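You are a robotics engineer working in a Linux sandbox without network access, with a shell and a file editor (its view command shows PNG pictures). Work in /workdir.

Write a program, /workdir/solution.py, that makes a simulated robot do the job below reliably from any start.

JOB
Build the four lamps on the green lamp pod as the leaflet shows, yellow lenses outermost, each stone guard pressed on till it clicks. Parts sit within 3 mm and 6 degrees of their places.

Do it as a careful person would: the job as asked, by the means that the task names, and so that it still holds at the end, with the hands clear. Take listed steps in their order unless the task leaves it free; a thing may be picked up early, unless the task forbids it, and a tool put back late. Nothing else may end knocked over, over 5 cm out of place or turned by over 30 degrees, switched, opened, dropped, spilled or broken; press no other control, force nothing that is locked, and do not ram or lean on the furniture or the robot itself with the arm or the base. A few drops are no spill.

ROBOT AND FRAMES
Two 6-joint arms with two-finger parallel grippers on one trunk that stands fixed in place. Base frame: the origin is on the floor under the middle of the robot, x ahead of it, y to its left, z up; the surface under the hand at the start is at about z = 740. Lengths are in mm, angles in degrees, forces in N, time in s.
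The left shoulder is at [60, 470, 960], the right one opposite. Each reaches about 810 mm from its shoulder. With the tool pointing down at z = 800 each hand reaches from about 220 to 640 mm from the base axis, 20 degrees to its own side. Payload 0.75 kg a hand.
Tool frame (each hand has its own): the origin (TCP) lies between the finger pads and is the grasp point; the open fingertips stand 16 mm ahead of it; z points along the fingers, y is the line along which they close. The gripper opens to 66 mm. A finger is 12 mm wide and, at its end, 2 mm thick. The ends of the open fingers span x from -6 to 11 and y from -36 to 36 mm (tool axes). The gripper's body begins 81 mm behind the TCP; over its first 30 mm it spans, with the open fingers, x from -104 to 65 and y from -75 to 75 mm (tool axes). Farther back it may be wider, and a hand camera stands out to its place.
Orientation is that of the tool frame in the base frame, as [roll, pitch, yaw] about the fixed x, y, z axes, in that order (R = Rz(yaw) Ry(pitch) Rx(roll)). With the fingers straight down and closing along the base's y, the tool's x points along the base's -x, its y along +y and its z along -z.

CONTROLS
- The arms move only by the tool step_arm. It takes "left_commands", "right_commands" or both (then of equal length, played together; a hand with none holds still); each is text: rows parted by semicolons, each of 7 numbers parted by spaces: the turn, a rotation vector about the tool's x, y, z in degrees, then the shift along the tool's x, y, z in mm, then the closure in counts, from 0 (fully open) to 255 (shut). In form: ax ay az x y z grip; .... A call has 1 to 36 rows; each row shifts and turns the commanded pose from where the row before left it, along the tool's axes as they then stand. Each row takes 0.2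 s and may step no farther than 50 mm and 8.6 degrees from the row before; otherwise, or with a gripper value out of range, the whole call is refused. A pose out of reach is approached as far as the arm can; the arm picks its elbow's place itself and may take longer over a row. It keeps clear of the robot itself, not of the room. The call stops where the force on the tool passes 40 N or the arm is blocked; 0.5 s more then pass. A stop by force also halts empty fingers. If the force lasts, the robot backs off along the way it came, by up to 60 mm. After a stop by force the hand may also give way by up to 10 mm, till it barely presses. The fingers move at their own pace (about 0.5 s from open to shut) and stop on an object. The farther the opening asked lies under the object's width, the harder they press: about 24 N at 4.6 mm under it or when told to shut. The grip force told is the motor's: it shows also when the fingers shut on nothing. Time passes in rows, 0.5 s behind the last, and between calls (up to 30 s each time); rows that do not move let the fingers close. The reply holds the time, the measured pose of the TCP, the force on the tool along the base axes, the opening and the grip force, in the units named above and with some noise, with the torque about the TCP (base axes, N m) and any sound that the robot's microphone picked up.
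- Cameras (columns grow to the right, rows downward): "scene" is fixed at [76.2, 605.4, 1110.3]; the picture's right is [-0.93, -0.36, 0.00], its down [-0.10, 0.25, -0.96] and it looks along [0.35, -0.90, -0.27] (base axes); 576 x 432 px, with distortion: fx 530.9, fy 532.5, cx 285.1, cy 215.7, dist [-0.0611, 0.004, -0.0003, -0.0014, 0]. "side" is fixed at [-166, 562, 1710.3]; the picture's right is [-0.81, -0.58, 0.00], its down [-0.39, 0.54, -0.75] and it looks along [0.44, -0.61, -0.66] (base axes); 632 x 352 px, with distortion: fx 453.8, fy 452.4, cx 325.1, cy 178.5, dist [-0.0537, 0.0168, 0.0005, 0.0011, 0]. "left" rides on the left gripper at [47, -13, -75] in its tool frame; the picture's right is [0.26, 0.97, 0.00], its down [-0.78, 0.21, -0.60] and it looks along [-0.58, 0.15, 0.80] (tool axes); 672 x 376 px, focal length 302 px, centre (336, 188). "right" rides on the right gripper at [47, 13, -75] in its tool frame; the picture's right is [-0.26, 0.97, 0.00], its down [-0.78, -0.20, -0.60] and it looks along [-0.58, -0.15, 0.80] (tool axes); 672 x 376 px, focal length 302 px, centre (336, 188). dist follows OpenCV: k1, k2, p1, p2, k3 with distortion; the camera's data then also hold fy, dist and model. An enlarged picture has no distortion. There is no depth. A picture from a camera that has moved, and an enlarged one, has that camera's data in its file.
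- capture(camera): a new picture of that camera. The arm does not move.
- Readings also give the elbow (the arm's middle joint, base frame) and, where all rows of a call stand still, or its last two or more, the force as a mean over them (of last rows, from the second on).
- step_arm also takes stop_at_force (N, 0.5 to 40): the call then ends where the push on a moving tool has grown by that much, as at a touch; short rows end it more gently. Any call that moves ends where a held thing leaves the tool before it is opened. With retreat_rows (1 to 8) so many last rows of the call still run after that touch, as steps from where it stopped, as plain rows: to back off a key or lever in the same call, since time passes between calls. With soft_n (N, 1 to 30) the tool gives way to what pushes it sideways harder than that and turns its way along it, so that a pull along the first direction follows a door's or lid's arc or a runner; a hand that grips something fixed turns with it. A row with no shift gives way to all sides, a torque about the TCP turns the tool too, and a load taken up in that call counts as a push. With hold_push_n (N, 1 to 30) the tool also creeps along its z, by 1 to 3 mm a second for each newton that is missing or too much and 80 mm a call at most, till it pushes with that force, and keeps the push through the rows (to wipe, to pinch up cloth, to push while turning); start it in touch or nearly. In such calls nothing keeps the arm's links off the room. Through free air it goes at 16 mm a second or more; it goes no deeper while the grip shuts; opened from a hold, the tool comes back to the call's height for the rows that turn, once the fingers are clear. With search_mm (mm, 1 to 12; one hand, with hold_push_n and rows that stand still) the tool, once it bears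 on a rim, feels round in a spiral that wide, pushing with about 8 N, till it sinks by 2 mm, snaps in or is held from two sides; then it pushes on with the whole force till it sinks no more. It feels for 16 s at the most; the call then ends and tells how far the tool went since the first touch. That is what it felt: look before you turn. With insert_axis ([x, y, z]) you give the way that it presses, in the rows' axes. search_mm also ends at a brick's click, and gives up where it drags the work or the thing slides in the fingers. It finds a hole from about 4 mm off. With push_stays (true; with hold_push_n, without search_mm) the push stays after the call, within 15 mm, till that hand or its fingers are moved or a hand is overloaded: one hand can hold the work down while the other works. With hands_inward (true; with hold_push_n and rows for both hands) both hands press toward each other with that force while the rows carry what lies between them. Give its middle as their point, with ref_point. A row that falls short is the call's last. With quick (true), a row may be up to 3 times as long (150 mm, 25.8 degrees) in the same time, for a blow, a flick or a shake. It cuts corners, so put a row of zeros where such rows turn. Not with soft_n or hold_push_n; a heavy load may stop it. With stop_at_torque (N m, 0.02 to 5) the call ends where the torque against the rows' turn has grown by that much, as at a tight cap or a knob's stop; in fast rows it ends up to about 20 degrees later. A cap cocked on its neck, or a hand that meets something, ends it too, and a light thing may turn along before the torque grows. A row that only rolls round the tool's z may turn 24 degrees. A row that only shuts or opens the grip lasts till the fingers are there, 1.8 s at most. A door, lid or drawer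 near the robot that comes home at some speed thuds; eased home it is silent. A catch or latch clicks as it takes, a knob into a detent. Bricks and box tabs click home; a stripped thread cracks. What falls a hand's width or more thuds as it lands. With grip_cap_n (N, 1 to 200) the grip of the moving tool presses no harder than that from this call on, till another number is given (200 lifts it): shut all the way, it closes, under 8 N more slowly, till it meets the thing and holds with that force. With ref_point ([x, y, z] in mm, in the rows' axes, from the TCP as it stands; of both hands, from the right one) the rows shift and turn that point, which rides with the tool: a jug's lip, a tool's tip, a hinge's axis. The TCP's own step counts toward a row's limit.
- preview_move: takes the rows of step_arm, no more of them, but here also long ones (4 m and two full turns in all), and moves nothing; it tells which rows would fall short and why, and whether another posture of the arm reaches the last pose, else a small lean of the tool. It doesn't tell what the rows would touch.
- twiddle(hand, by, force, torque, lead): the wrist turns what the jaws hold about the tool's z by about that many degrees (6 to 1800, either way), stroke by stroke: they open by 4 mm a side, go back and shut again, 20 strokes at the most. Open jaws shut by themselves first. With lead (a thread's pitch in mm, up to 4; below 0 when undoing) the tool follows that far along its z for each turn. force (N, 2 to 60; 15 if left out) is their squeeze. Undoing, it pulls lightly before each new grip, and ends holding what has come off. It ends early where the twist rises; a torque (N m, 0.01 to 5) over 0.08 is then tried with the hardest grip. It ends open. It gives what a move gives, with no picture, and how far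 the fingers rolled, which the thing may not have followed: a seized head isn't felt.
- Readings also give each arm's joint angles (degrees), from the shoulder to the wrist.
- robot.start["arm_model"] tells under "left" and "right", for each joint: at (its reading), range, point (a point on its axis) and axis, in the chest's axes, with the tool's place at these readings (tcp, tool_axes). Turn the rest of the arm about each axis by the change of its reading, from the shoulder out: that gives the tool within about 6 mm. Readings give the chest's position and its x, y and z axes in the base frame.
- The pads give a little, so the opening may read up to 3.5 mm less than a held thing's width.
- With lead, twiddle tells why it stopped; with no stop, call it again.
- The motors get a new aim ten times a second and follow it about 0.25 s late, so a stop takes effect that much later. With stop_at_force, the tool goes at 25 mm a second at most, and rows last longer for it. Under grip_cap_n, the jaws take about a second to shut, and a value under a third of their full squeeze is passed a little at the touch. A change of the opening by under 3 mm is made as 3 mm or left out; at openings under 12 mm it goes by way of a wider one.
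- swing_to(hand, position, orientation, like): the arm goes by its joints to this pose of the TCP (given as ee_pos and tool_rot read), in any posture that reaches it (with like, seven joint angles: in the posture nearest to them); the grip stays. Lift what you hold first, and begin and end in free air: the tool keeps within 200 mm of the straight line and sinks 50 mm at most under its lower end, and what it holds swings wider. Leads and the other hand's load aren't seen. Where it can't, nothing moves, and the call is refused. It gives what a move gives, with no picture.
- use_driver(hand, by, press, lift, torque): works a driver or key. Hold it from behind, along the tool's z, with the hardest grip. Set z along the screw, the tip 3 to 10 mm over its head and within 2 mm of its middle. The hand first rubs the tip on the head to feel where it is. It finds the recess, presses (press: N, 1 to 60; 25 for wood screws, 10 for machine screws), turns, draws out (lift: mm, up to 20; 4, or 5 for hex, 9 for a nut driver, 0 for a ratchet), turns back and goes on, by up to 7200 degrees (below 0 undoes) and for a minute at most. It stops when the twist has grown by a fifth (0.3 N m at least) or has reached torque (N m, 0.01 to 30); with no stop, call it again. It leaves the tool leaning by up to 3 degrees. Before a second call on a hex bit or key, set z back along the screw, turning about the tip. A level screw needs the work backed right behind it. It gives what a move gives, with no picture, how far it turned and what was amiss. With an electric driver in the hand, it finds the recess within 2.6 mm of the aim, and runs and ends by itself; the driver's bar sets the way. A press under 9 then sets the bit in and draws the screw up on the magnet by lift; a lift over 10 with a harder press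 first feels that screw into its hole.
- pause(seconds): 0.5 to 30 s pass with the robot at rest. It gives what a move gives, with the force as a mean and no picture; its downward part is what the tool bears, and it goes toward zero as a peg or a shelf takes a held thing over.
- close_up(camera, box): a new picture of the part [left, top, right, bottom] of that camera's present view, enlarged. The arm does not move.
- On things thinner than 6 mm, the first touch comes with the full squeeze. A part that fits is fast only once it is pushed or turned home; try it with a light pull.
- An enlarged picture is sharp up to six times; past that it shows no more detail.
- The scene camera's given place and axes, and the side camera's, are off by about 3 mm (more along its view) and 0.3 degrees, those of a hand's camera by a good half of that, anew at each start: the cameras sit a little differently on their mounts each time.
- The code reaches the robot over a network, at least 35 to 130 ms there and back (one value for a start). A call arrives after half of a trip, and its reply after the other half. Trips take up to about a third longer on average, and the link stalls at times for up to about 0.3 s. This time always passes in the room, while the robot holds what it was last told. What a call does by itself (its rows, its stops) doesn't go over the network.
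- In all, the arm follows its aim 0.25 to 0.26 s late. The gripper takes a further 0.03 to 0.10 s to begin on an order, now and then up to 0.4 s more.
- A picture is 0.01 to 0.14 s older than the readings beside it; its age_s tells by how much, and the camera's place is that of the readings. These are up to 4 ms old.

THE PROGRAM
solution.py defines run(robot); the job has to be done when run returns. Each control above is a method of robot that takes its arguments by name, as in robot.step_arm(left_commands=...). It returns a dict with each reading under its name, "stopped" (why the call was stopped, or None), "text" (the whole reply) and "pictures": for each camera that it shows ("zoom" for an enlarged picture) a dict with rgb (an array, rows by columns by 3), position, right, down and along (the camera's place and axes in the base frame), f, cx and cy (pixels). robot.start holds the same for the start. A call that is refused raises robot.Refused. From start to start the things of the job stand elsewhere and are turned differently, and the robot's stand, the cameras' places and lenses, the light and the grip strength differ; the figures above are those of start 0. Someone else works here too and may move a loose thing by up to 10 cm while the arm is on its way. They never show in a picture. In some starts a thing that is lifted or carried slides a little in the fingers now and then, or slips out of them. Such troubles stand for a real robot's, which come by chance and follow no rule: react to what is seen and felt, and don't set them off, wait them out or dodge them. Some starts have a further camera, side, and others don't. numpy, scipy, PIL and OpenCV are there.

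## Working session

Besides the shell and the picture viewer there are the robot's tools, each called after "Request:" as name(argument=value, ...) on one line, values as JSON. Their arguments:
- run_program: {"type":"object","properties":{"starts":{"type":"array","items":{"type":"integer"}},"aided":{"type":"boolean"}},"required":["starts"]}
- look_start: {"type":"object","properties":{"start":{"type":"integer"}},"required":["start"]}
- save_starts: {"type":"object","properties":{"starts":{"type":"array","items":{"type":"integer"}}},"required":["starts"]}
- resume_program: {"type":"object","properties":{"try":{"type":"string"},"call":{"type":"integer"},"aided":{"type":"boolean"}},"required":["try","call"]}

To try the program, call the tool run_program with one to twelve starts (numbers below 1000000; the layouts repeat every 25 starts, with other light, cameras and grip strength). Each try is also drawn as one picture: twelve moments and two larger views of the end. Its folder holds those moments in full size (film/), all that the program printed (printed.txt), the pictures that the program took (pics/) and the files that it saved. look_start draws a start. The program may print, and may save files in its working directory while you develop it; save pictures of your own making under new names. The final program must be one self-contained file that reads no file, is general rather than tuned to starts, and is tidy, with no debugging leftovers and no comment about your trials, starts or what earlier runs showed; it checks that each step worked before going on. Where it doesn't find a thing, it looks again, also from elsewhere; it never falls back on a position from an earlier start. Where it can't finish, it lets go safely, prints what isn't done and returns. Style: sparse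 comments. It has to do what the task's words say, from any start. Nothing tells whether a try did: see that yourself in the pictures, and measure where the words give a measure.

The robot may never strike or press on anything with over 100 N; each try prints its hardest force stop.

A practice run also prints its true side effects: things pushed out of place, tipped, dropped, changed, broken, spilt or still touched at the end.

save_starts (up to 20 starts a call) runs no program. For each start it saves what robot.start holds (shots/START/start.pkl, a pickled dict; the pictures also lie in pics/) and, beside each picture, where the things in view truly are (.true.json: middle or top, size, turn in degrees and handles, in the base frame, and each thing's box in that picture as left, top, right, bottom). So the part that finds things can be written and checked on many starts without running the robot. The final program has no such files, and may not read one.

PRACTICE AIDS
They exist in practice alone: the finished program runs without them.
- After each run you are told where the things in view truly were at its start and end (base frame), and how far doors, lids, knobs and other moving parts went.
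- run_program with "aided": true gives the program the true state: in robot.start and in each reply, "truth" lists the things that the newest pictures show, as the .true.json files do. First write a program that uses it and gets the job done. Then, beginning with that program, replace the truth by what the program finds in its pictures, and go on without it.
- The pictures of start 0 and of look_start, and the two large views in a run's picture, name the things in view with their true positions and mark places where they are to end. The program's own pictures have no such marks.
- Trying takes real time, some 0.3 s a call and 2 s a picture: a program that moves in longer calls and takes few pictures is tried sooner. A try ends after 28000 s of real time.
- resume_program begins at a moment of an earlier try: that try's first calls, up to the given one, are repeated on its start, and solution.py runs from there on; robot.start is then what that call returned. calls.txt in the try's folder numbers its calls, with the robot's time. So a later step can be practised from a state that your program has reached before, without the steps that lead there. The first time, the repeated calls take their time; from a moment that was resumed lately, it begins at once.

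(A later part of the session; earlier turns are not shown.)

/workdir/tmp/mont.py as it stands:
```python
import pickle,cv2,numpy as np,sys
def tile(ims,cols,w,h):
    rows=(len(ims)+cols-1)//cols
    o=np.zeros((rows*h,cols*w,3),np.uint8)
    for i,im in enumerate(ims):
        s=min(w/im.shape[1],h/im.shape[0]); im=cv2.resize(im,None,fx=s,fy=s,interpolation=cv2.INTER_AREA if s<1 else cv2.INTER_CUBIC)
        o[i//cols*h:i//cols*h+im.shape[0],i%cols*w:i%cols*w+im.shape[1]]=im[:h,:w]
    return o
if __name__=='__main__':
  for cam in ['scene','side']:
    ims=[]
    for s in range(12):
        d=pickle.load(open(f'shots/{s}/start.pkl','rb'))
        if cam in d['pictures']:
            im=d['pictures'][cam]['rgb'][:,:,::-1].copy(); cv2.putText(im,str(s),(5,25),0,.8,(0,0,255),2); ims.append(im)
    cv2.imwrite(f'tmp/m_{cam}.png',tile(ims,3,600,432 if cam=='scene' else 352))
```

View /workdir/tmp/a.png

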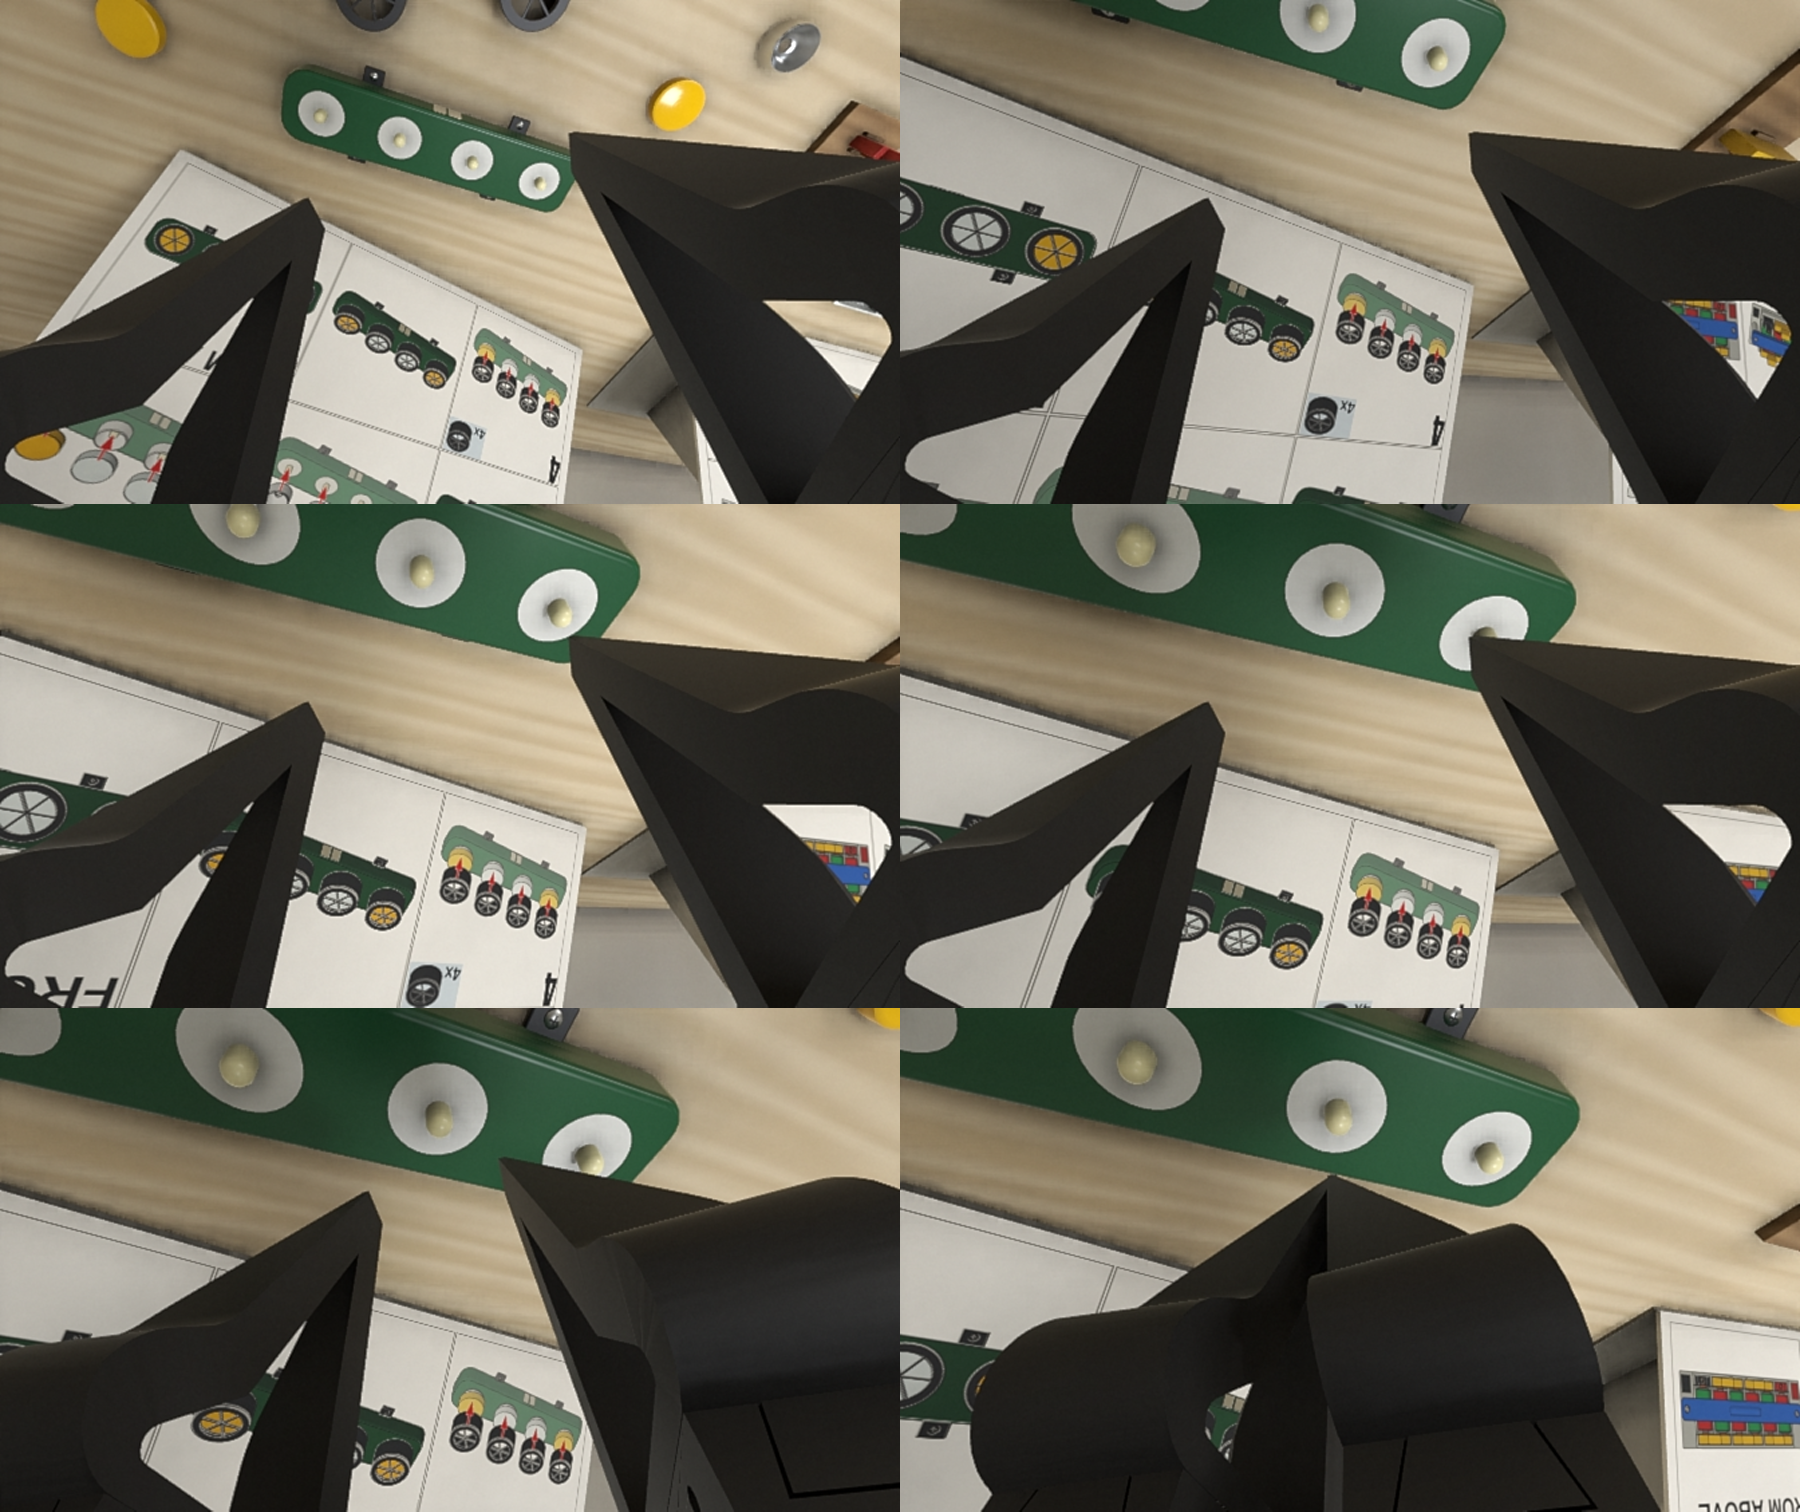

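View /workdir/tmp/b.png

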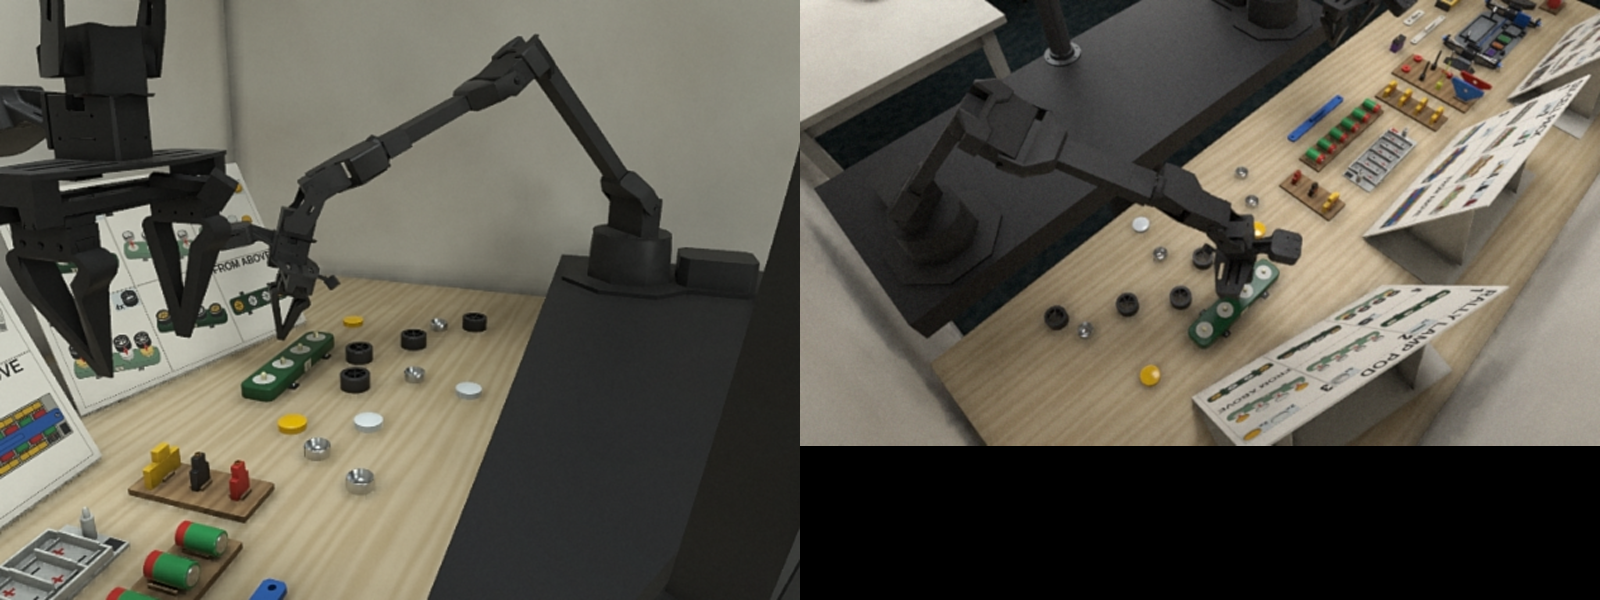

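```bash
cd /workdir; cat > dev/kin.py <<'E'
import numpy as np
from scipy.spatial.transform import Rotation as Rot
J=[0,1,3,4,5,6]
def rot(v): return Rot.from_rotvec(v,degrees=True).as_matrix()
class Chain:
    def __init__(s,m,chest):
        s.at=np.array(m['at'])[J]; s.pt=np.array(m['point'])[J]+chest; a=np.array(m['axis'])[J]; s.ax=a/np.linalg.norm(a,axis=1)[:,None]
        s.tcp=np.array(m['tcp'])+chest; s.R0=Rot.from_matrix(np.array(m['tool_axes']).T).as_matrix()
    def fk(s,q,jac=False):
        R=np.eye(3); t=np.zeros(3); A=[];P=[]
        for a,p,d in zip(s.ax,s.pt,q-s.at):
            A.append(R@a);P.append(R@p+t)
            Rj=rot(a*d); t=t+R@(p-Rj@p); R=R@Rj
        p=R@s.tcp+t
        if not jac: return p,R@s.R0
        A=np.array(A);P=np.array(P)
        return p,R@s.R0,np.vstack([np.radians(np.cross(A,p-P)).T,A.T])
    def ik(s,p,R,q):
        q=np.array(q,float)
        for i in range(30):
            p0,R0,Jm=s.fk(q,True); e=np.r_[p-p0,Rot.from_matrix(R@R0.T).as_rotvec(degrees=True)]
            d=np.linalg.solve(Jm.T@Jm+1e-4*np.eye(6),Jm.T@e); q+=d*min(1,20/max(1e-9,abs(d).max()))
            if abs(d).max()<1e-4: break
        return q
E
cat > tmp/t1.py <<'E'
import sys,pickle,numpy as np
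sys.path.insert(0,'dev')
from kin import *
np.set_printoptions(precision=2,suppress=True,linewidth=200)
log=pickle.load(open('runs/005_start4/log.pkl','rb'))
st=log[0][4]; ch=Chain(st['arm_model']['right'],np.array(st['chest position']))
print(ch.ax,ch.pt)
E=[];D=[];Q=[]
for k,side,cp,cR,r in log[1:]:
    if k=='move' and side=='right':
        q=np.array(r['right_joint angles'])[J]; p,R=ch.fk(q)
        Rr=Rot.from_euler('xyz',r['right_tool_rot'],degrees=True).as_matrix()
        qr=ch.ik(np.array(r['right_ee_pos']),Rr,q); qc=ch.ik(cp,cR,q)
        E.append(np.r_[p-r['right_ee_pos'],qr-q]); D.append(qc-qr);Q.append(qr)
E=np.array(E);D=np.array(D);Q=np.array(Q)
print(E[[0,3,4,10,50]],E[10:].std(0))
print('lag min',D[9:].min(0),'max',D[9:].max(0))
print([k for k in log[-3][4]], {a:b for a,b in log[-3][4]['pictures']['right'].items() if a!='rgb'})
import cv2
im=np.full((900,1500,3),255,np.uint8)
for j in range(6):
    o=75+150*j; cv2.line(im,(0,o),(1500,o),(200,200,200)); cv2.line(im,(0,o-50),(1500,o-50),(230,230,230));cv2.line(im,(0,o+50),(1500,o+50),(230,230,230))
    for i in range(8,len(D)):
        dq=Q[i,j]-Q[i-1,j]
        cv2.circle(im,(i*13,int(o-50*D[i,j])),3,(0,0,255) if dq>.05 else (255,0,0) if dq<-.05 else (0,0,0),-1)
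cv2.imwrite('tmp/a.png',im)
E
python3 tmp/t1.py
```

```text
[[ 0.    0.    1.  ]
 [-0.42  0.91  0.  ]
 [-0.42  0.91  0.  ]
 [ 0.88  0.4  -0.26]
 [-0.41  0.91  0.  ]
 [-0.01 -0.   -1.  ]] [[  59.6 -470.   912.2]
 [  59.6 -470.   960.2]
 [  23.9 -486.3 1263.5]
 [ 199.5 -406.1 1211. ]
 [ 287.3 -366.1 1184.8]
 [ 285.8 -366.6 1080. ]]
[[-0.14  0.12  0.29  0.01  0.03  0.03 -0.06 -0.06  0.05]
 [-0.06 -0.38  0.33  0.03  0.03  0.01  0.01 -0.09 -0.01]
 [-0.69  0.49  0.35 -0.08  0.11 -0.14 -0.01  0.08 -0.05]
 [-0.02 -0.6   0.04  0.03  0.05 -0.07  0.07 -0.02 -0.03]
 [-0.41  0.28  0.56 -0.05  0.11 -0.11  0.01  0.05  0.  ]] [0.22 0.31 0.37 0.03 0.04 0.06 0.03 0.05 0.06]
lag min [-0.38 -1.81 -0.65  0.11 -0.99 -0.56] max [0.49 0.29 0.95 0.47 0.06 0.36]
['stopped', 'text', 'taken', 'pictures'] {'position': array([ 456.6, -164.2,  871.2]), 'right': array([-0.37,  0.93,  0.06]), 'down': array([0.6 , 0.19, 0.77]), 'along': array([ 0.7 ,  0.33, -0.63]), 'f': 301.5, 'cx': 336.0, 'cy': 188.0, 'age_s': 0.109}
```

View /workdir/tmp/a.png

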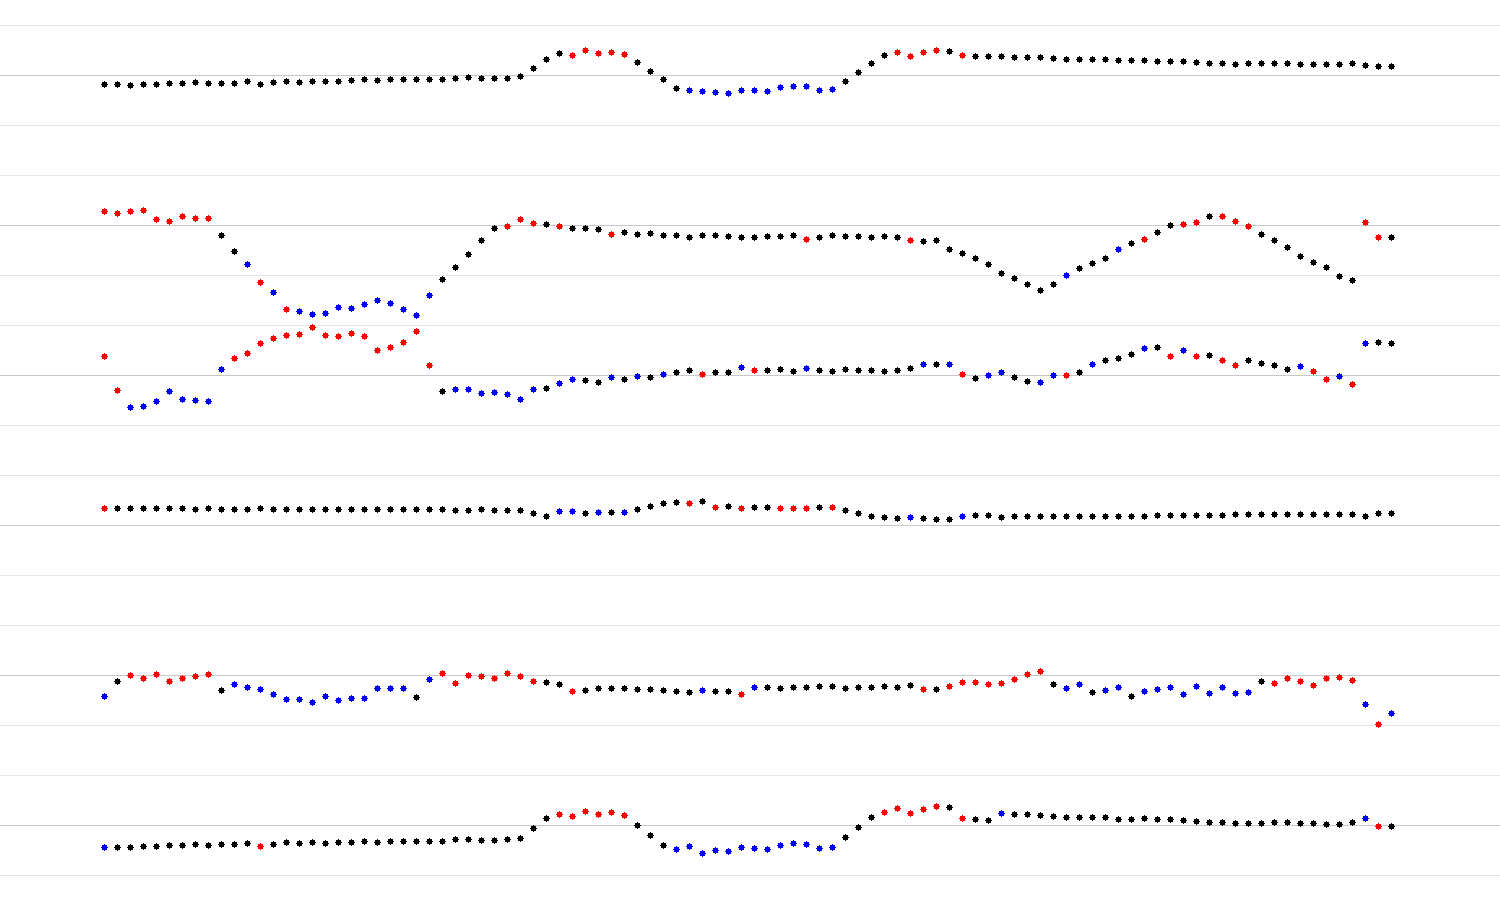

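```bash
cd /workdir; cat > tmp/t2.py <<'E'
import sys,pickle,numpy as np,cv2,itertools
sys.path.insert(0,'dev')
from kin import *
from scipy.optimize import least_squares
np.set_printoptions(precision=2,suppress=True,linewidth=200)
log=pickle.load(open('runs/005_start4/log.pkl','rb'))
pics=[(r['pictures']['right'],r['taken']) for k,side,cp,cR,r in log[1:] if k=='pic' and side=='right']
print(pics[0][1])
def proj(p,R,t,X):
    c=(X-t)@R.T; return c[:,:2]/c[:,2:]*p['f']+[p['cx'],p['cy']]
out=[]
data=[]
for p,_ in pics:
    im=p['rgb'].astype(np.float32); R=np.array([p['right'],p['down'],p['along']]); t=p['position']
    g=((im[...,1]>1.35*im[...,0]+3)&(im[...,1]>1.15*im[...,2])).astype(np.uint8)
    n,lab,st,_=cv2.connectedComponentsWithStats(g); k=1+np.argmax(st[1:,4]); m=(lab==k).astype(np.uint8)
    cs,h=cv2.findContours(m,cv2.RETR_CCOMP,cv2.CHAIN_APPROX_NONE)
    hull=np.zeros_like(m); cv2.fillConvexPoly(hull,cv2.convexHull(np.vstack(cs)),1)
    inner=cv2.erode(hull,np.ones((5,5)))>0
    # subpixel disc edges
    r=cv2.GaussianBlur(im[...,0],(0,0),.7); gx=cv2.Sobel(r,cv2.CV_32F,1,0)/8; gy=cv2.Sobel(r,cv2.CV_32F,0,1)/8; mag=np.hypot(gx,gy)
    e=cv2.Canny(r.astype(np.uint8),80,160,L2gradient=True)>0
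    e&=inner&(cv2.dilate(m,np.ones((5,5)))>0)&(cv2.dilate(im[...,2],np.ones((5,5)))>90)&(cv2.erode(im[...,1],np.ones((7,7)))>35)
    e[:3]=0;e[:,:3]=0
    y,x=np.nonzero(e); nx,ny=gx[y,x]/mag[y,x],gy[y,x]/mag[y,x]
    s=[cv2.remap(mag,(x+k*nx).astype(np.float32)[None],(y+k*ny).astype(np.float32)[None],cv2.INTER_LINEAR)[0] for k in(-1,0,1)]
    o=np.clip(.5*(s[0]-s[2])/(s[0]-2*s[1]+s[2]-1e-6),-1,1)
    data.append((p,R,t,np.c_[x+o*nx,y+o*ny]))
def res(x,d,pitch,rad,f=None,off=0):
    p,R,t,uv=d; R=R@rot(x[3:6]).T; t=t+x[:3]
    v=np.c_[(uv+off-[p['cx'],p['cy']])/(f or p['f']),np.ones(len(uv))]@R
    s=(760-t[2])/v[:,2]; X=t[:2]+s[:,None]*v[:,:2]
    C=np.array([[515,-160+pitch*k] for k in(-1.5,-.5,.5,1.5)])
    D=np.linalg.norm(X[:,None]-C,axis=2).min(1)
    return (D-rad)*p['f']/s
xs=[]
for d in data:
    best=None
    for dx,dy in itertools.product((-20,-10,0,10,20),repeat=2):
        r=least_squares(lambda x:np.r_[res(x,d,52,15),x[3:]*.5],[dx,dy,0,0,0,0],loss='cauchy',f_scale=2,max_nfev=30)
        if np.abs(r.x[:3]).max()<35 and(best is None or r.cost<best.cost): best=r
    xs.append(best.x); print(best.x,np.median(abs(best.fun)))
from scipy.sparse import lil_matrix
for mode in ('rad','f','off'):
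  def F(z): return np.concatenate([res(z[2+6*i:8+6*i],d,52,z[0],z[1] if mode=='f' else None,z[1] if mode=='off' else 0) for i,d in enumerate(data)])
  r=least_squares(F,np.r_[15,301.5 if mode=='f' else 0,np.ravel(xs)],loss='cauchy',f_scale=.3,max_nfev=40)
  print(mode,r.x[:2],r.cost,np.median(abs(r.fun)))
  if mode=='rad':
    for i,d in enumerate(data):
        x=r.x[2+6*i:8+6*i]; Rt=d[1].T@np.array([[-.26,.97,0],[-.78,-.2,-.6],[-.58,-.15,.8]]); arm=Rt@-np.array([47,13,-75]); print(d[2],x,'tcp err',x[:3]+rot(x[3:])@arm-arm)
E
python3 tmp/t2.py
```

```text
[-12.51   4.44 -15.3    1.27  -2.89  -2.29] 0.1319320030302242
[-10.69   2.37  -8.65   1.76  -3.08  -2.05] 0.3174876733625363
[-7.04  3.33 -7.41  1.74 -2.86 -2.22] 0.579022380370896
[-6.41  2.47 -7.9   1.99 -2.83 -2.07] 0.7013064027392054
[-7.01  2.64 -7.69  1.99 -3.02 -2.09] 0.6956310129273616
[-6.4   2.89 -7.8   1.95 -2.99 -2.18] 0.9274728474361436
[-6.65  2.38 -7.24  1.9  -3.06 -2.12] 0.7925587728837976
[-5.93  2.61 -7.23  1.94 -2.97 -2.1 ] 0.9217991300479903
[-5.29  2.78 -6.72  1.81 -2.55 -2.18] 0.9983201426835119
rad [ 14.55 -13.63] 774.9950192907336 0.10453718642630258
[ 408.  -194.6 1034.4] [ 9.06  3.77 -7.08  1.3   1.74 -2.29] tcp err [ 7.43  3.71 -8.06]
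[ 455.2 -161.3  934.4] [-0.39  3.51 -5.1   1.46  0.41 -2.33] tcp err [ 0.29  2.58 -4.84]
[ 454.4 -161.7  894.6] [-0.    3.74 -4.21  1.57  0.21 -2.39] tcp err [ 0.92  2.86 -3.68]
[ 452.8 -164.3  889.4] [-0.09  3.54 -4.42  1.59  0.13 -2.36] tcp err [ 0.9   2.74 -3.81]
[ 457.3 -167.   888.5] [-0.44  3.72 -4.31  1.57  0.07 -2.38] tcp err [ 0.62  2.88 -3.64]
[ 454.1 -166.6  880.4] [-0.35  3.66 -4.23  1.6   0.07 -2.39] tcp err [ 0.69  2.91 -3.56]
[ 457.5 -163.7  874.1] [-0.69  3.09 -3.84  1.59  0.08 -2.39] tcp err [ 0.37  2.23 -3.16]
[ 456.1 -164.6  871.4] [-0.42  3.46 -3.95  1.57  0.01 -2.4 ] tcp err [ 0.71  2.61 -3.21]
[ 456.6 -164.2  871.2] [-0.38  3.35 -3.84  1.56  0.12 -2.42] tcp err [ 0.65  2.46 -3.22]
f [ 14.56 304.38] 771.7782157127313 0.09990926213816598
off [14.55  0.58] 774.3605312878985 0.10235960732915408
```

```bash
cd /workdir; cat > dev/arm1.py <<'E'
import pickle, cv2
np.set_printoptions(precision=2, suppress=True, linewidth=200)
def attitude(az, lean):
    return (Rot.from_euler('z', az, degrees=True) * Rot.from_euler('y', 180 - lean, degrees=True)).as_matrix()
def rv(R): return Rot.from_matrix(R).as_rotvec(degrees=True)
class Arm:
    def __init__(s, robot, side, log):
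        s.robot, s.side, s.log = robot, side, log
        s.ch = Chain(robot.start['arm_model'][side], np.array(robot.start['chest position']))
        s.sh = s.ch.pt[1]
        s.read(robot.start); s.cp, s.cR = s.p.copy(), s.R.copy(); s.grip = 0; s.qc = s.q.copy()
        s.band = np.array([.7, 1.7, 1.2, .4, .4, .7]); s.mid = np.zeros(6)
    def read(s, r):
        s.r = r; k = s.side
        s.p = np.array(r[k + '_ee_pos'], float); s.R = Rot.from_euler('xyz', r[k + '_tool_rot'], degrees=True).as_matrix()
        s.f = np.array(r[k + '_force']); s.w = r[k + '_width']; s.q = s.ch.ik(s.p, s.R, np.array(r[k + '_joint angles'])[J])
    def az(s, p): return np.degrees(np.arctan2(p[1] - s.sh[1], p[0] - s.sh[0]))
    def path(s, poses, hold=0, grip=None, step=40, **kw):
        if grip is not None: s.grip = grip
        rows = []
        for p, R in poses:
            v = rv(s.cR.T @ R); d = np.array(p, float) - s.cp
            n = int(max(1, np.ceil(np.linalg.norm(d) / step), np.ceil(np.linalg.norm(v) / 8)))
            Rk = s.cR
            for i in range(n):
                rows.append([*(v / n), *(Rk.T @ d / n), s.grip]); Rk = Rk @ rot(v / n)
            s.cp, s.cR = np.array(p, float), R
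        rows += [[0] * 6 + [s.grip]] * hold
        txt = ';'.join(' '.join('%.3f' % v for v in r[:6]) + ' %d' % r[6] for r in rows)
        q0 = s.q
        r = s.robot.step_arm(**{s.side + '_commands': txt}, **kw)
        s.read(r); s.qc = s.ch.ik(s.cp, s.cR, s.q)
        s.log.append(('move', s.side, s.cp.copy(), s.cR.copy(), r))
        dq = s.q - q0; lag = s.qc - s.q
        moved = abs(dq) > .12
        s.mid = np.where(moved, lag - np.sign(dq) * s.band / 2, np.clip(s.mid, lag - s.band / 2, lag + s.band / 2))
        return r
    def go(s, p, R=None, **kw): return s.path([(p, s.cR if R is None else R)], **kw)
    def nudge(s, p, R, hold=2):
        qd = s.ch.ik(p, R, s.q); e = qd - s.q
        qc = np.where(abs(e) > [.03, .04, .04, .2, .1, .3], qd + s.mid + np.sign(e) * s.band / 2, np.clip(s.qc, s.q + s.mid - .35 * s.band, s.q + s.mid + .35 * s.band))
        s.go(*s.ch.fk(qc), hold=hold)
    def show(s, tag=''):
        extra = {k: v for k, v in s.r.items() if not (k.startswith(('left_', 'right_', 'chest', 'right joints', 'left joints')) or k in ('text', 'truth', 'pictures', 'time')) and v is not None}
        print(tag, 't', s.r['time'], 'p', s.p, 'err', s.p - s.cp, 'f', s.f, 'w', s.w, extra)
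    def snap(s, cam=None, box=None):
        r = s.robot.close_up(camera=cam or s.side, box=box) if box else s.robot.capture(camera=cam or s.side)
        s.log.append(('pic', cam or s.side, s.q.copy(), (s.p, s.R), r)); return list(r['pictures'].values())[0]
    def aim(s, T, dist, az, lean, v=-22):
        R = attitude(az, lean); sg = 1 if s.side == 'right' else -1
        cam = np.array([47, 13 * sg, -75.]); al = np.array([-.58, -.15 * sg, .8]); dn = np.array([-.78, -.2 * sg, -.6])
        ray = al * np.cos(np.radians(v)) + dn * np.sin(np.radians(v))
        return np.array(T) - R @ (cam + ray * dist), R
E
cat dev/kin.py dev/arm1.py > solution.py; cat >> solution.py <<'E'
def run(robot):
    log = [('start', None, None, None, robot.start)]
    R, L = Arm(robot, 'right', log), Arm(robot, 'left', log)
    T = robot.start['truth']
    px = [t['centre'][0] + 98 for t in T if t['name'] == 'red terminal'][0]
    pod = np.array([px, -160, 760.])
    rng = np.random.default_rng(px.__int__())
    try:
        L.go([350, 330, 1000])
        n = 0
        while n < 26:
            p, Rm = R.aim(pod + [0, rng.uniform(-40, 40), 0], rng.uniform(150, 380), rng.uniform(-25, 70), rng.uniform(-20, 40))
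            q = R.ch.ik(p, Rm, R.q)
            if np.linalg.norm(R.ch.fk(q)[0] - p) > .1 or q[1] > 66 or q[2] < 25 or abs(q[4]) < 15 or abs(q[3]) > 70 or p[2] < 815 or p[0] > px + 20: continue
            R.go(p, Rm, hold=3); R.snap(); n += 1
        for name in ('reflector', 'yellow lamp lens', 'white lamp lens', 'stone guard'):
            c = np.array(min((t['centre'] for t in T if t['name'] == name), key=lambda c: abs(np.hypot(c[0] - 60, c[1] + 470) - 480)))
            Rm = attitude(R.az(c), 15)
            R.go([*c[:2], 860], Rm, hold=1); R.snap()
            for z in (800, 785):
                errs = []
                for i in range(4):
                    R.nudge([*c[:2], z], Rm); errs.append(R.p - [*c[:2], z])
                print(name, z, *errs); R.snap()
            R.snap(box=[236, 0, 436, 140])
            R.go([*c[:2], 860], Rm)
        for i in range(8):
            g = np.array([*c[:2], 850]) + rng.uniform(-2, 2, 3); errs = []
            for i in range(4):
                R.nudge(g, Rm); errs.append(R.p - g)
            print('small', *errs)
    finally:
        pickle.dump(log, open('log.pkl', 'wb'))
E
```

```text
(no output)
```

Request:
run_program(starts=[4,8], aided=true)

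```text
start 4: the program ran to its end; ended at 154 s after 141 calls; force stops 0; side effects: none; picture: runs/006_start4/film.png
truly, at the start (base frame, mm): reflector middle [382.0, 39.0, 746.0], turned 91.0 degrees; yellow lamp lens middle [503.0, -363.0, 746.0], turned 85.0 degrees; reflector middle [336.0, -185.0, 746.0], turned 91.0 degrees; white lamp lens middle [254.0, -165.0, 746.0], turned -104.0 degrees; reflector middle [313.0, 82.0, 746.0], turned -53.0 degrees; white lamp lens middle [351.0, -41.0, 746.0], turned -151.0 degrees; reflector middle [357.0, -390.0, 746.0], turned -179.0 degrees; yellow lamp lens middle [436.0, -6.0, 746.0], turned 171.0 degrees; stone guard middle [406.0, -134.0, 750.0], turned -66.0 degrees; stone guard middle [374.0, -303.0, 750.0], turned -12.0 degrees; stone guard middle [436.0, -224.0, 750.0], turned 84.0 degrees; stone guard middle [300.0, -413.0, 750.0], turned -94.0 degrees; red terminal middle [417.0, 145.0, 767.0], turned -90.0 degrees; black terminal middle [463.0, 145.0, 767.0], turned -90.0 degrees; lamp pod middle [515.0, -160.0, 755.0], turned -90.0 degrees; terminal board middle [462.0, 145.0, 746.0], turned -90.0 degrees
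truly, at the end (base frame, mm): reflector middle [382.0, 39.0, 746.0], turned 91.0 degrees; yellow lamp lens middle [503.0, -363.0, 746.0], turned 85.0 degrees; reflector middle [336.0, -185.0, 746.0], turned 91.0 degrees; white lamp lens middle [254.0, -165.0, 746.0], turned -104.0 degrees; reflector middle [313.0, 82.0, 746.0], turned -53.0 degrees; white lamp lens middle [351.0, -41.0, 746.0], turned -151.0 degrees; reflector middle [357.0, -390.0, 746.0], turned -179.0 degrees; yellow lamp lens middle [436.0, -6.0, 746.0], turned 171.0 degrees; stone guard middle [406.0, -134.0, 750.0], turned -66.0 degrees; stone guard middle [374.0, -303.0, 750.0], turned -12.0 degrees; stone guard middle [436.0, -224.0, 750.0], turned 84.0 degrees; stone guard middle [300.0, -413.0, 750.0], turned -94.0 degrees; lamp pod middle [515.0, -160.0, 755.0], turned -90.0 degrees; green cell middle [405.0, 315.0, 759.0], turned -90.0 degrees; green cell middle [405.0, 361.0, 759.0], turned -90.0 degrees; green cell middle [405.0, 269.0, 759.0], turned -90.0 degrees
reflector 800 [-1.3 -1.5 -2.8] [2.  2.5 4.9] [-2.6 -4.8 -6.3] [2.1 3.6 3.7]
reflector 785 [-1.5 -3.3 -5.8] [3.2 3.8 6.2] [-3.7 -4.2 -6.5] [3.8 3.5 7.7]
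yellow lamp lens 800 [-2.5  0.6 -0.9] [ 3.4 -0.2  1.2] [-0.5  1.   1.4] [ 0.8  0.9 -0.8]
yellow lamp lens 785 [-2.5 -1.1 -1.8] [2.3 1.3 1.3] [-0.4 -0.6  1.8] [ 1.   1.  -1.9]
white lamp lens 800 [ 0.3 -0.6 -1.9] [ 1.1 -1.   1.5] [-0.6  0.2 -3.2] [ 0.7 -1.7  2.5]
white lamp lens 785 [ 1.5  2.  -2.3] [-0.6  1.1  1.7] [ 1.6 -0.8 -0.4] [-0.2  3.1  3. ]
stone guard 800 [-4.2  0.1 -3. ] [2.1 2.1 3.7] [-2.7 -4.9 -3.9] [2.9 5.  3.4]
stone guard 785 [-1.5 -4.1 -2.4] [3.4 4.7 4.2] [-4.2 -4.2 -5.4] [2.9 3.7 3.6]
small [-4.27  0.28 -1.58] [ 4.03  0.78 -0.48] [-1.17 -0.42  0.32] [ 2.13  2.98 -0.18]
small [-2.21 -3.39  0.33] [ 0.59  2.51 -1.67] [-0.61 -1.59  1.43] [ 1.49 -0.69 -1.57]
small [1.58 1.36 1.66] [-0.12  0.16  1.16] [-0.62  0.36 -0.24] [-0.22  0.56 -0.74]
small [0.21 0.45 2.85] [-0.79 -0.35 -2.75] [ 1.31 -0.55  3.05] [-0.09 -0.75 -2.75]
small [-1.28 -0.56  0.67] [ 1.42 -0.26 -1.83] [-0.68  0.04  1.67] [ 0.72  2.64 -1.73]
small [-1.6  -3.09  1.46] [ 1.2   1.51 -0.34] [-1.8  -1.09  0.46] [ 0.7   0.11 -1.04]
small [ 0.22 -0.54 -0.33] [ 1.12 -0.14  1.07] [-3.68 -1.04 -3.23] [2.12 2.06 6.17]
small [-1.36 -2.84 -4.46] [1.54 2.46 3.44] [-0.86 -0.84 -5.76] [3.04 2.56 6.44]

start 8: the program ran to its end; ended at 151 s after 141 calls; force stops 0; side effects: none; picture: runs/006_start8/film.png
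truly, at the start (base frame, mm): reflector middle [311.0, -192.0, 746.0], turned -172.0 degrees; yellow lamp lens middle [359.0, 83.0, 746.0], turned -29.0 degrees; reflector middle [350.0, -26.0, 746.0], turned 48.0 degrees; white lamp lens middle [424.0, -87.0, 746.0], turned -152.0 degrees; reflector middle [339.0, -90.0, 746.0], turned 74.0 degrees; white lamp lens middle [487.0, -73.0, 746.0], turned -8.0 degrees; reflector middle [451.0, 5.0, 746.0], turned -130.0 degrees; yellow lamp lens middle [392.0, -178.0, 746.0], turned -52.0 degrees; stone guard middle [317.0, -314.0, 750.0], turned 144.0 degrees; stone guard middle [486.0, -188.0, 750.0], turned 96.0 degrees; stone guard middle [401.0, -463.0, 750.0], turned 158.0 degrees; stone guard middle [467.0, -305.0, 750.0], turned -174.0 degrees; red terminal middle [467.0, 145.0, 767.0], turned -90.0 degrees; black terminal middle [513.0, 145.0, 767.0], turned -90.0 degrees; terminal board middle [512.0, 145.0, 746.0], turned -90.0 degrees; lamp pod middle [565.0, -160.0, 755.0], turned -90.0 degrees
truly, at the end (base frame, mm): reflector middle [311.0, -192.0, 746.0], turned -172.0 degrees; yellow lamp lens middle [359.0, 83.0, 746.0], turned -29.0 degrees; reflector middle [350.0, -26.0, 746.0], turned 48.0 degrees; white lamp lens middle [424.0, -87.0, 746.0], turned -152.0 degrees; reflector middle [339.0, -90.0, 746.0], turned 74.0 degrees; white lamp lens middle [487.0, -73.0, 746.0], turned -8.0 degrees; reflector middle [451.0, 5.0, 746.0], turned -130.0 degrees; yellow lamp lens middle [392.0, -178.0, 746.0], turned -52.0 degrees; stone guard middle [317.0, -314.0, 750.0], turned 144.0 degrees; stone guard middle [486.0, -188.0, 750.0], turned 96.0 degrees; stone guard middle [401.0, -463.0, 750.0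], turned 158.0 degrees; stone guard middle [467.0, -305.0, 750.0], turned -174.0 degrees; lamp pod middle [565.0, -160.0, 755.0], turned -90.0 degrees; leaflet middle [746.0, -172.0, 873.0], turned -83.0 degrees; cell strap middle [375.0, 340.0, 749.0], turned -90.0 degrees; green cell middle [455.0, 315.0, 759.0], turned -90.0 degrees
reflector 800 [ 1.7 -0.8 -2. ] [-1.6 -1.6  1.1] [ 0.2  1.2 -2.4] [ 0.5 -1.7  1.6]
reflector 785 [-0.4  2.2 -0.9] [ 1.1 -1.   2.7] [-0.3  1.3 -2.6] [1.6 0.1 3.5]
yellow lamp lens 800 [-0.5 -1.5 -3.7] [-0.5  2.1  4.4] [ 3.  -2.  -1.8] [-4.2  2.7  1.7]
yellow lamp lens 785 [ 2.8 -1.8 -1.5] [-1.7  1.4  1.8] [ 1.9 -2.3 -2.4] [-2.8  2.1  1.7]
white lamp lens 800 [ 0.6 -0.1  0.1] [ 1.3 -0.6 -0.3] [ 0.3 -0.3  0.9] [-2.2  0.3 -2.3]
white lamp lens 785 [ 2.5 -0.1  0.7] [-3.3  0.8  0.6] [ 3.8 -1.  -0.2] [-3.2  0.5 -0.3]
stone guard 800 [-2.5  3.6 -3.8] [ 2.8 -2.2  3.1] [-1.8  4.2 -1.5] [ 3.  -0.7  3.5]
stone guard 785 [-2.1  0.5 -2.6] [ 2.9 -0.1  3.7] [-2.9 -0.5 -3.6] [4.1 0.6 4.6]
small [-1.91  3.24 -1.29] [ 1.09 -1.86  1.11] [-0.91  1.44 -0.79] [ 1.49 -1.46  0.91]
small [-2.15  2.17 -0.49] [ 1.55 -2.33  0.71] [-0.95  3.47 -0.09] [ 1.95 -3.83  1.41]
small [-1.98  2.89 -2.93] [ 3.22 -1.11  4.57] [-1.88  1.49 -2.93] [ 2.82 -1.41  3.67]
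small [-2.45  2.58 -1.66] [ 2.55 -3.12  1.34] [-2.45  3.08 -0.76] [ 3.25 -1.82  2.84]
small [-2.01  2.24 -3.54] [ 0.39 -3.26  1.96] [-0.61  3.74 -1.64] [ 1.09 -3.16  1.76]
small [-0.66  2.29 -2.03] [-3.36 -3.51 -1.33] [ 0.64  2.69 -1.33] [-1.16 -2.31  1.37]
small [ 2.35  1.58 -0.91] [-2.35 -1.62  0.59] [ 0.45  0.18 -1.41] [-1.75  1.38  0.79]
small [ 0.79 -0.27 -2.36] [-1.51  0.53  2.04] [ 2.99  0.73 -0.76] [-1.41  1.33  1.34]
```

```bash
cd /workdir; ls runs
```

```text
002_start1
004_start2
005_start4
006_start4
006_start8
```

```bash
cd /workdir; cat > tmp/plot.py <<'E'
import numpy as np,cv2
def scatter(panels,cols=3,w=520,h=400,fn='tmp/a.png'):
    rows=(len(panels)+cols-1)//cols; im=np.full((rows*h,cols*w,3),255,np.uint8)
    C=[(0,0,220),(220,0,0),(0,150,0),(0,0,0),(200,0,200),(0,150,200)]
    for i,(title,series,lim) in enumerate(panels):
        ox,oy=i%cols*w,i//cols*h
        if lim is None:
            a=np.vstack([np.c_[s[0],s[1]] for s in series]); lim=(a[:,0].min()-1e-3,a[:,0].max()+1e-3,a[:,1].min()-1e-3,a[:,1].max()+1e-3)
        P=lambda x,y:(int(ox+40+(x-lim[0])/(lim[1]-lim[0])*(w-50)),int(oy+h-25-(y-lim[2])/(lim[3]-lim[2])*(h-45)))
        for k,(lo,hi) in enumerate((lim[:2],lim[2:])):
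            st=10**np.floor(np.log10((hi-lo)/2.5)); st*=5 if (hi-lo)/st>16 else 2 if (hi-lo)/st>9 else 1
            for v in np.arange(np.ceil(lo/st),hi/st+1e-9)*st:
                a,b=(P(v,lim[2]),P(v,lim[3])) if k==0 else (P(lim[0],v),P(lim[1],v))
                cv2.line(im,a,b,(150,150,150) if abs(v)<1e-9 else (225,225,225)); cv2.putText(im,'%g'%round(v,4),(a[0]-10,a[1]+14) if k==0 else (ox+2,a[1]+4),0,.38,(0,0,0))
        for k,s in enumerate(series):
            pts=[P(x,y) for x,y in zip(s[0],s[1]) if lim[0]<=x<=lim[1] and lim[2]<=y<=lim[3]]
            for p in pts: cv2.circle(im,p,2,C[k%6],-1)
            if len(s)>2: cv2.polylines(im,[np.array(pts)],False,C[k%6],1)
        cv2.putText(im,title,(ox+50,oy+14),0,.5,(0,0,0))
    cv2.imwrite(fn,im)
E
cat > tmp/t3.py <<'E'
import sys,pickle,numpy as np
sys.path[:0]=['dev','tmp']
from kin import *
from plot import *
def load(run):
    log=pickle.load(open(f'runs/{run}/log.pkl','rb'))
    st=log[0][4]; ch=Chain(st['arm_model']['right'],np.array(st['chest position']))
    C=[];Q=[]
    for k,side,cp,cR,r in log[1:]:
        if k=='move' and side=='right':
            q=np.array(r['right_joint angles'])[J]
            Rr=Rot.from_euler('xyz',r['right_tool_rot'],degrees=True).as_matrix()
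            Q.append(ch.ik(np.array(r['right_ee_pos']),Rr,q)); C.append(ch.ik(cp,cR,q))
    return np.array(C),np.array(Q)
if __name__=='__main__':
    D=[load(r) for r in sys.argv[1:]]
    P=[]
    for j in range(6):
        P.append((f'J{j}: x=cmd-q_before y=dq',[((C[1:]-Q[:-1])[:,j],(Q[1:]-Q[:-1])[:,j]) for C,Q in D],(-3,3,-2,2)))
    for j in range(6):
        P.append((f'J{j}: x=dq y=lag after',[((Q[1:]-Q[:-1])[:,j],(C-Q)[1:,j]) for C,Q in D],(-30,30,-2.5,2.5)))
    scatter(P)
E
python3 tmp/t3.py 006_start4 006_start8 005_start4
python3 - <<'E'
import sys,glob,cv2
sys.path.insert(0,'tmp')
from mont import tile
fs=sorted(glob.glob('runs/006_start4/pics/*zoom*.png'))+sorted(glob.glob('runs/006_start8/pics/*zoom*.png'))
cv2.imwrite('tmp/b.png',tile([cv2.imread(f) for f in fs],4,480,340))
E
```

```text
(no output)
```

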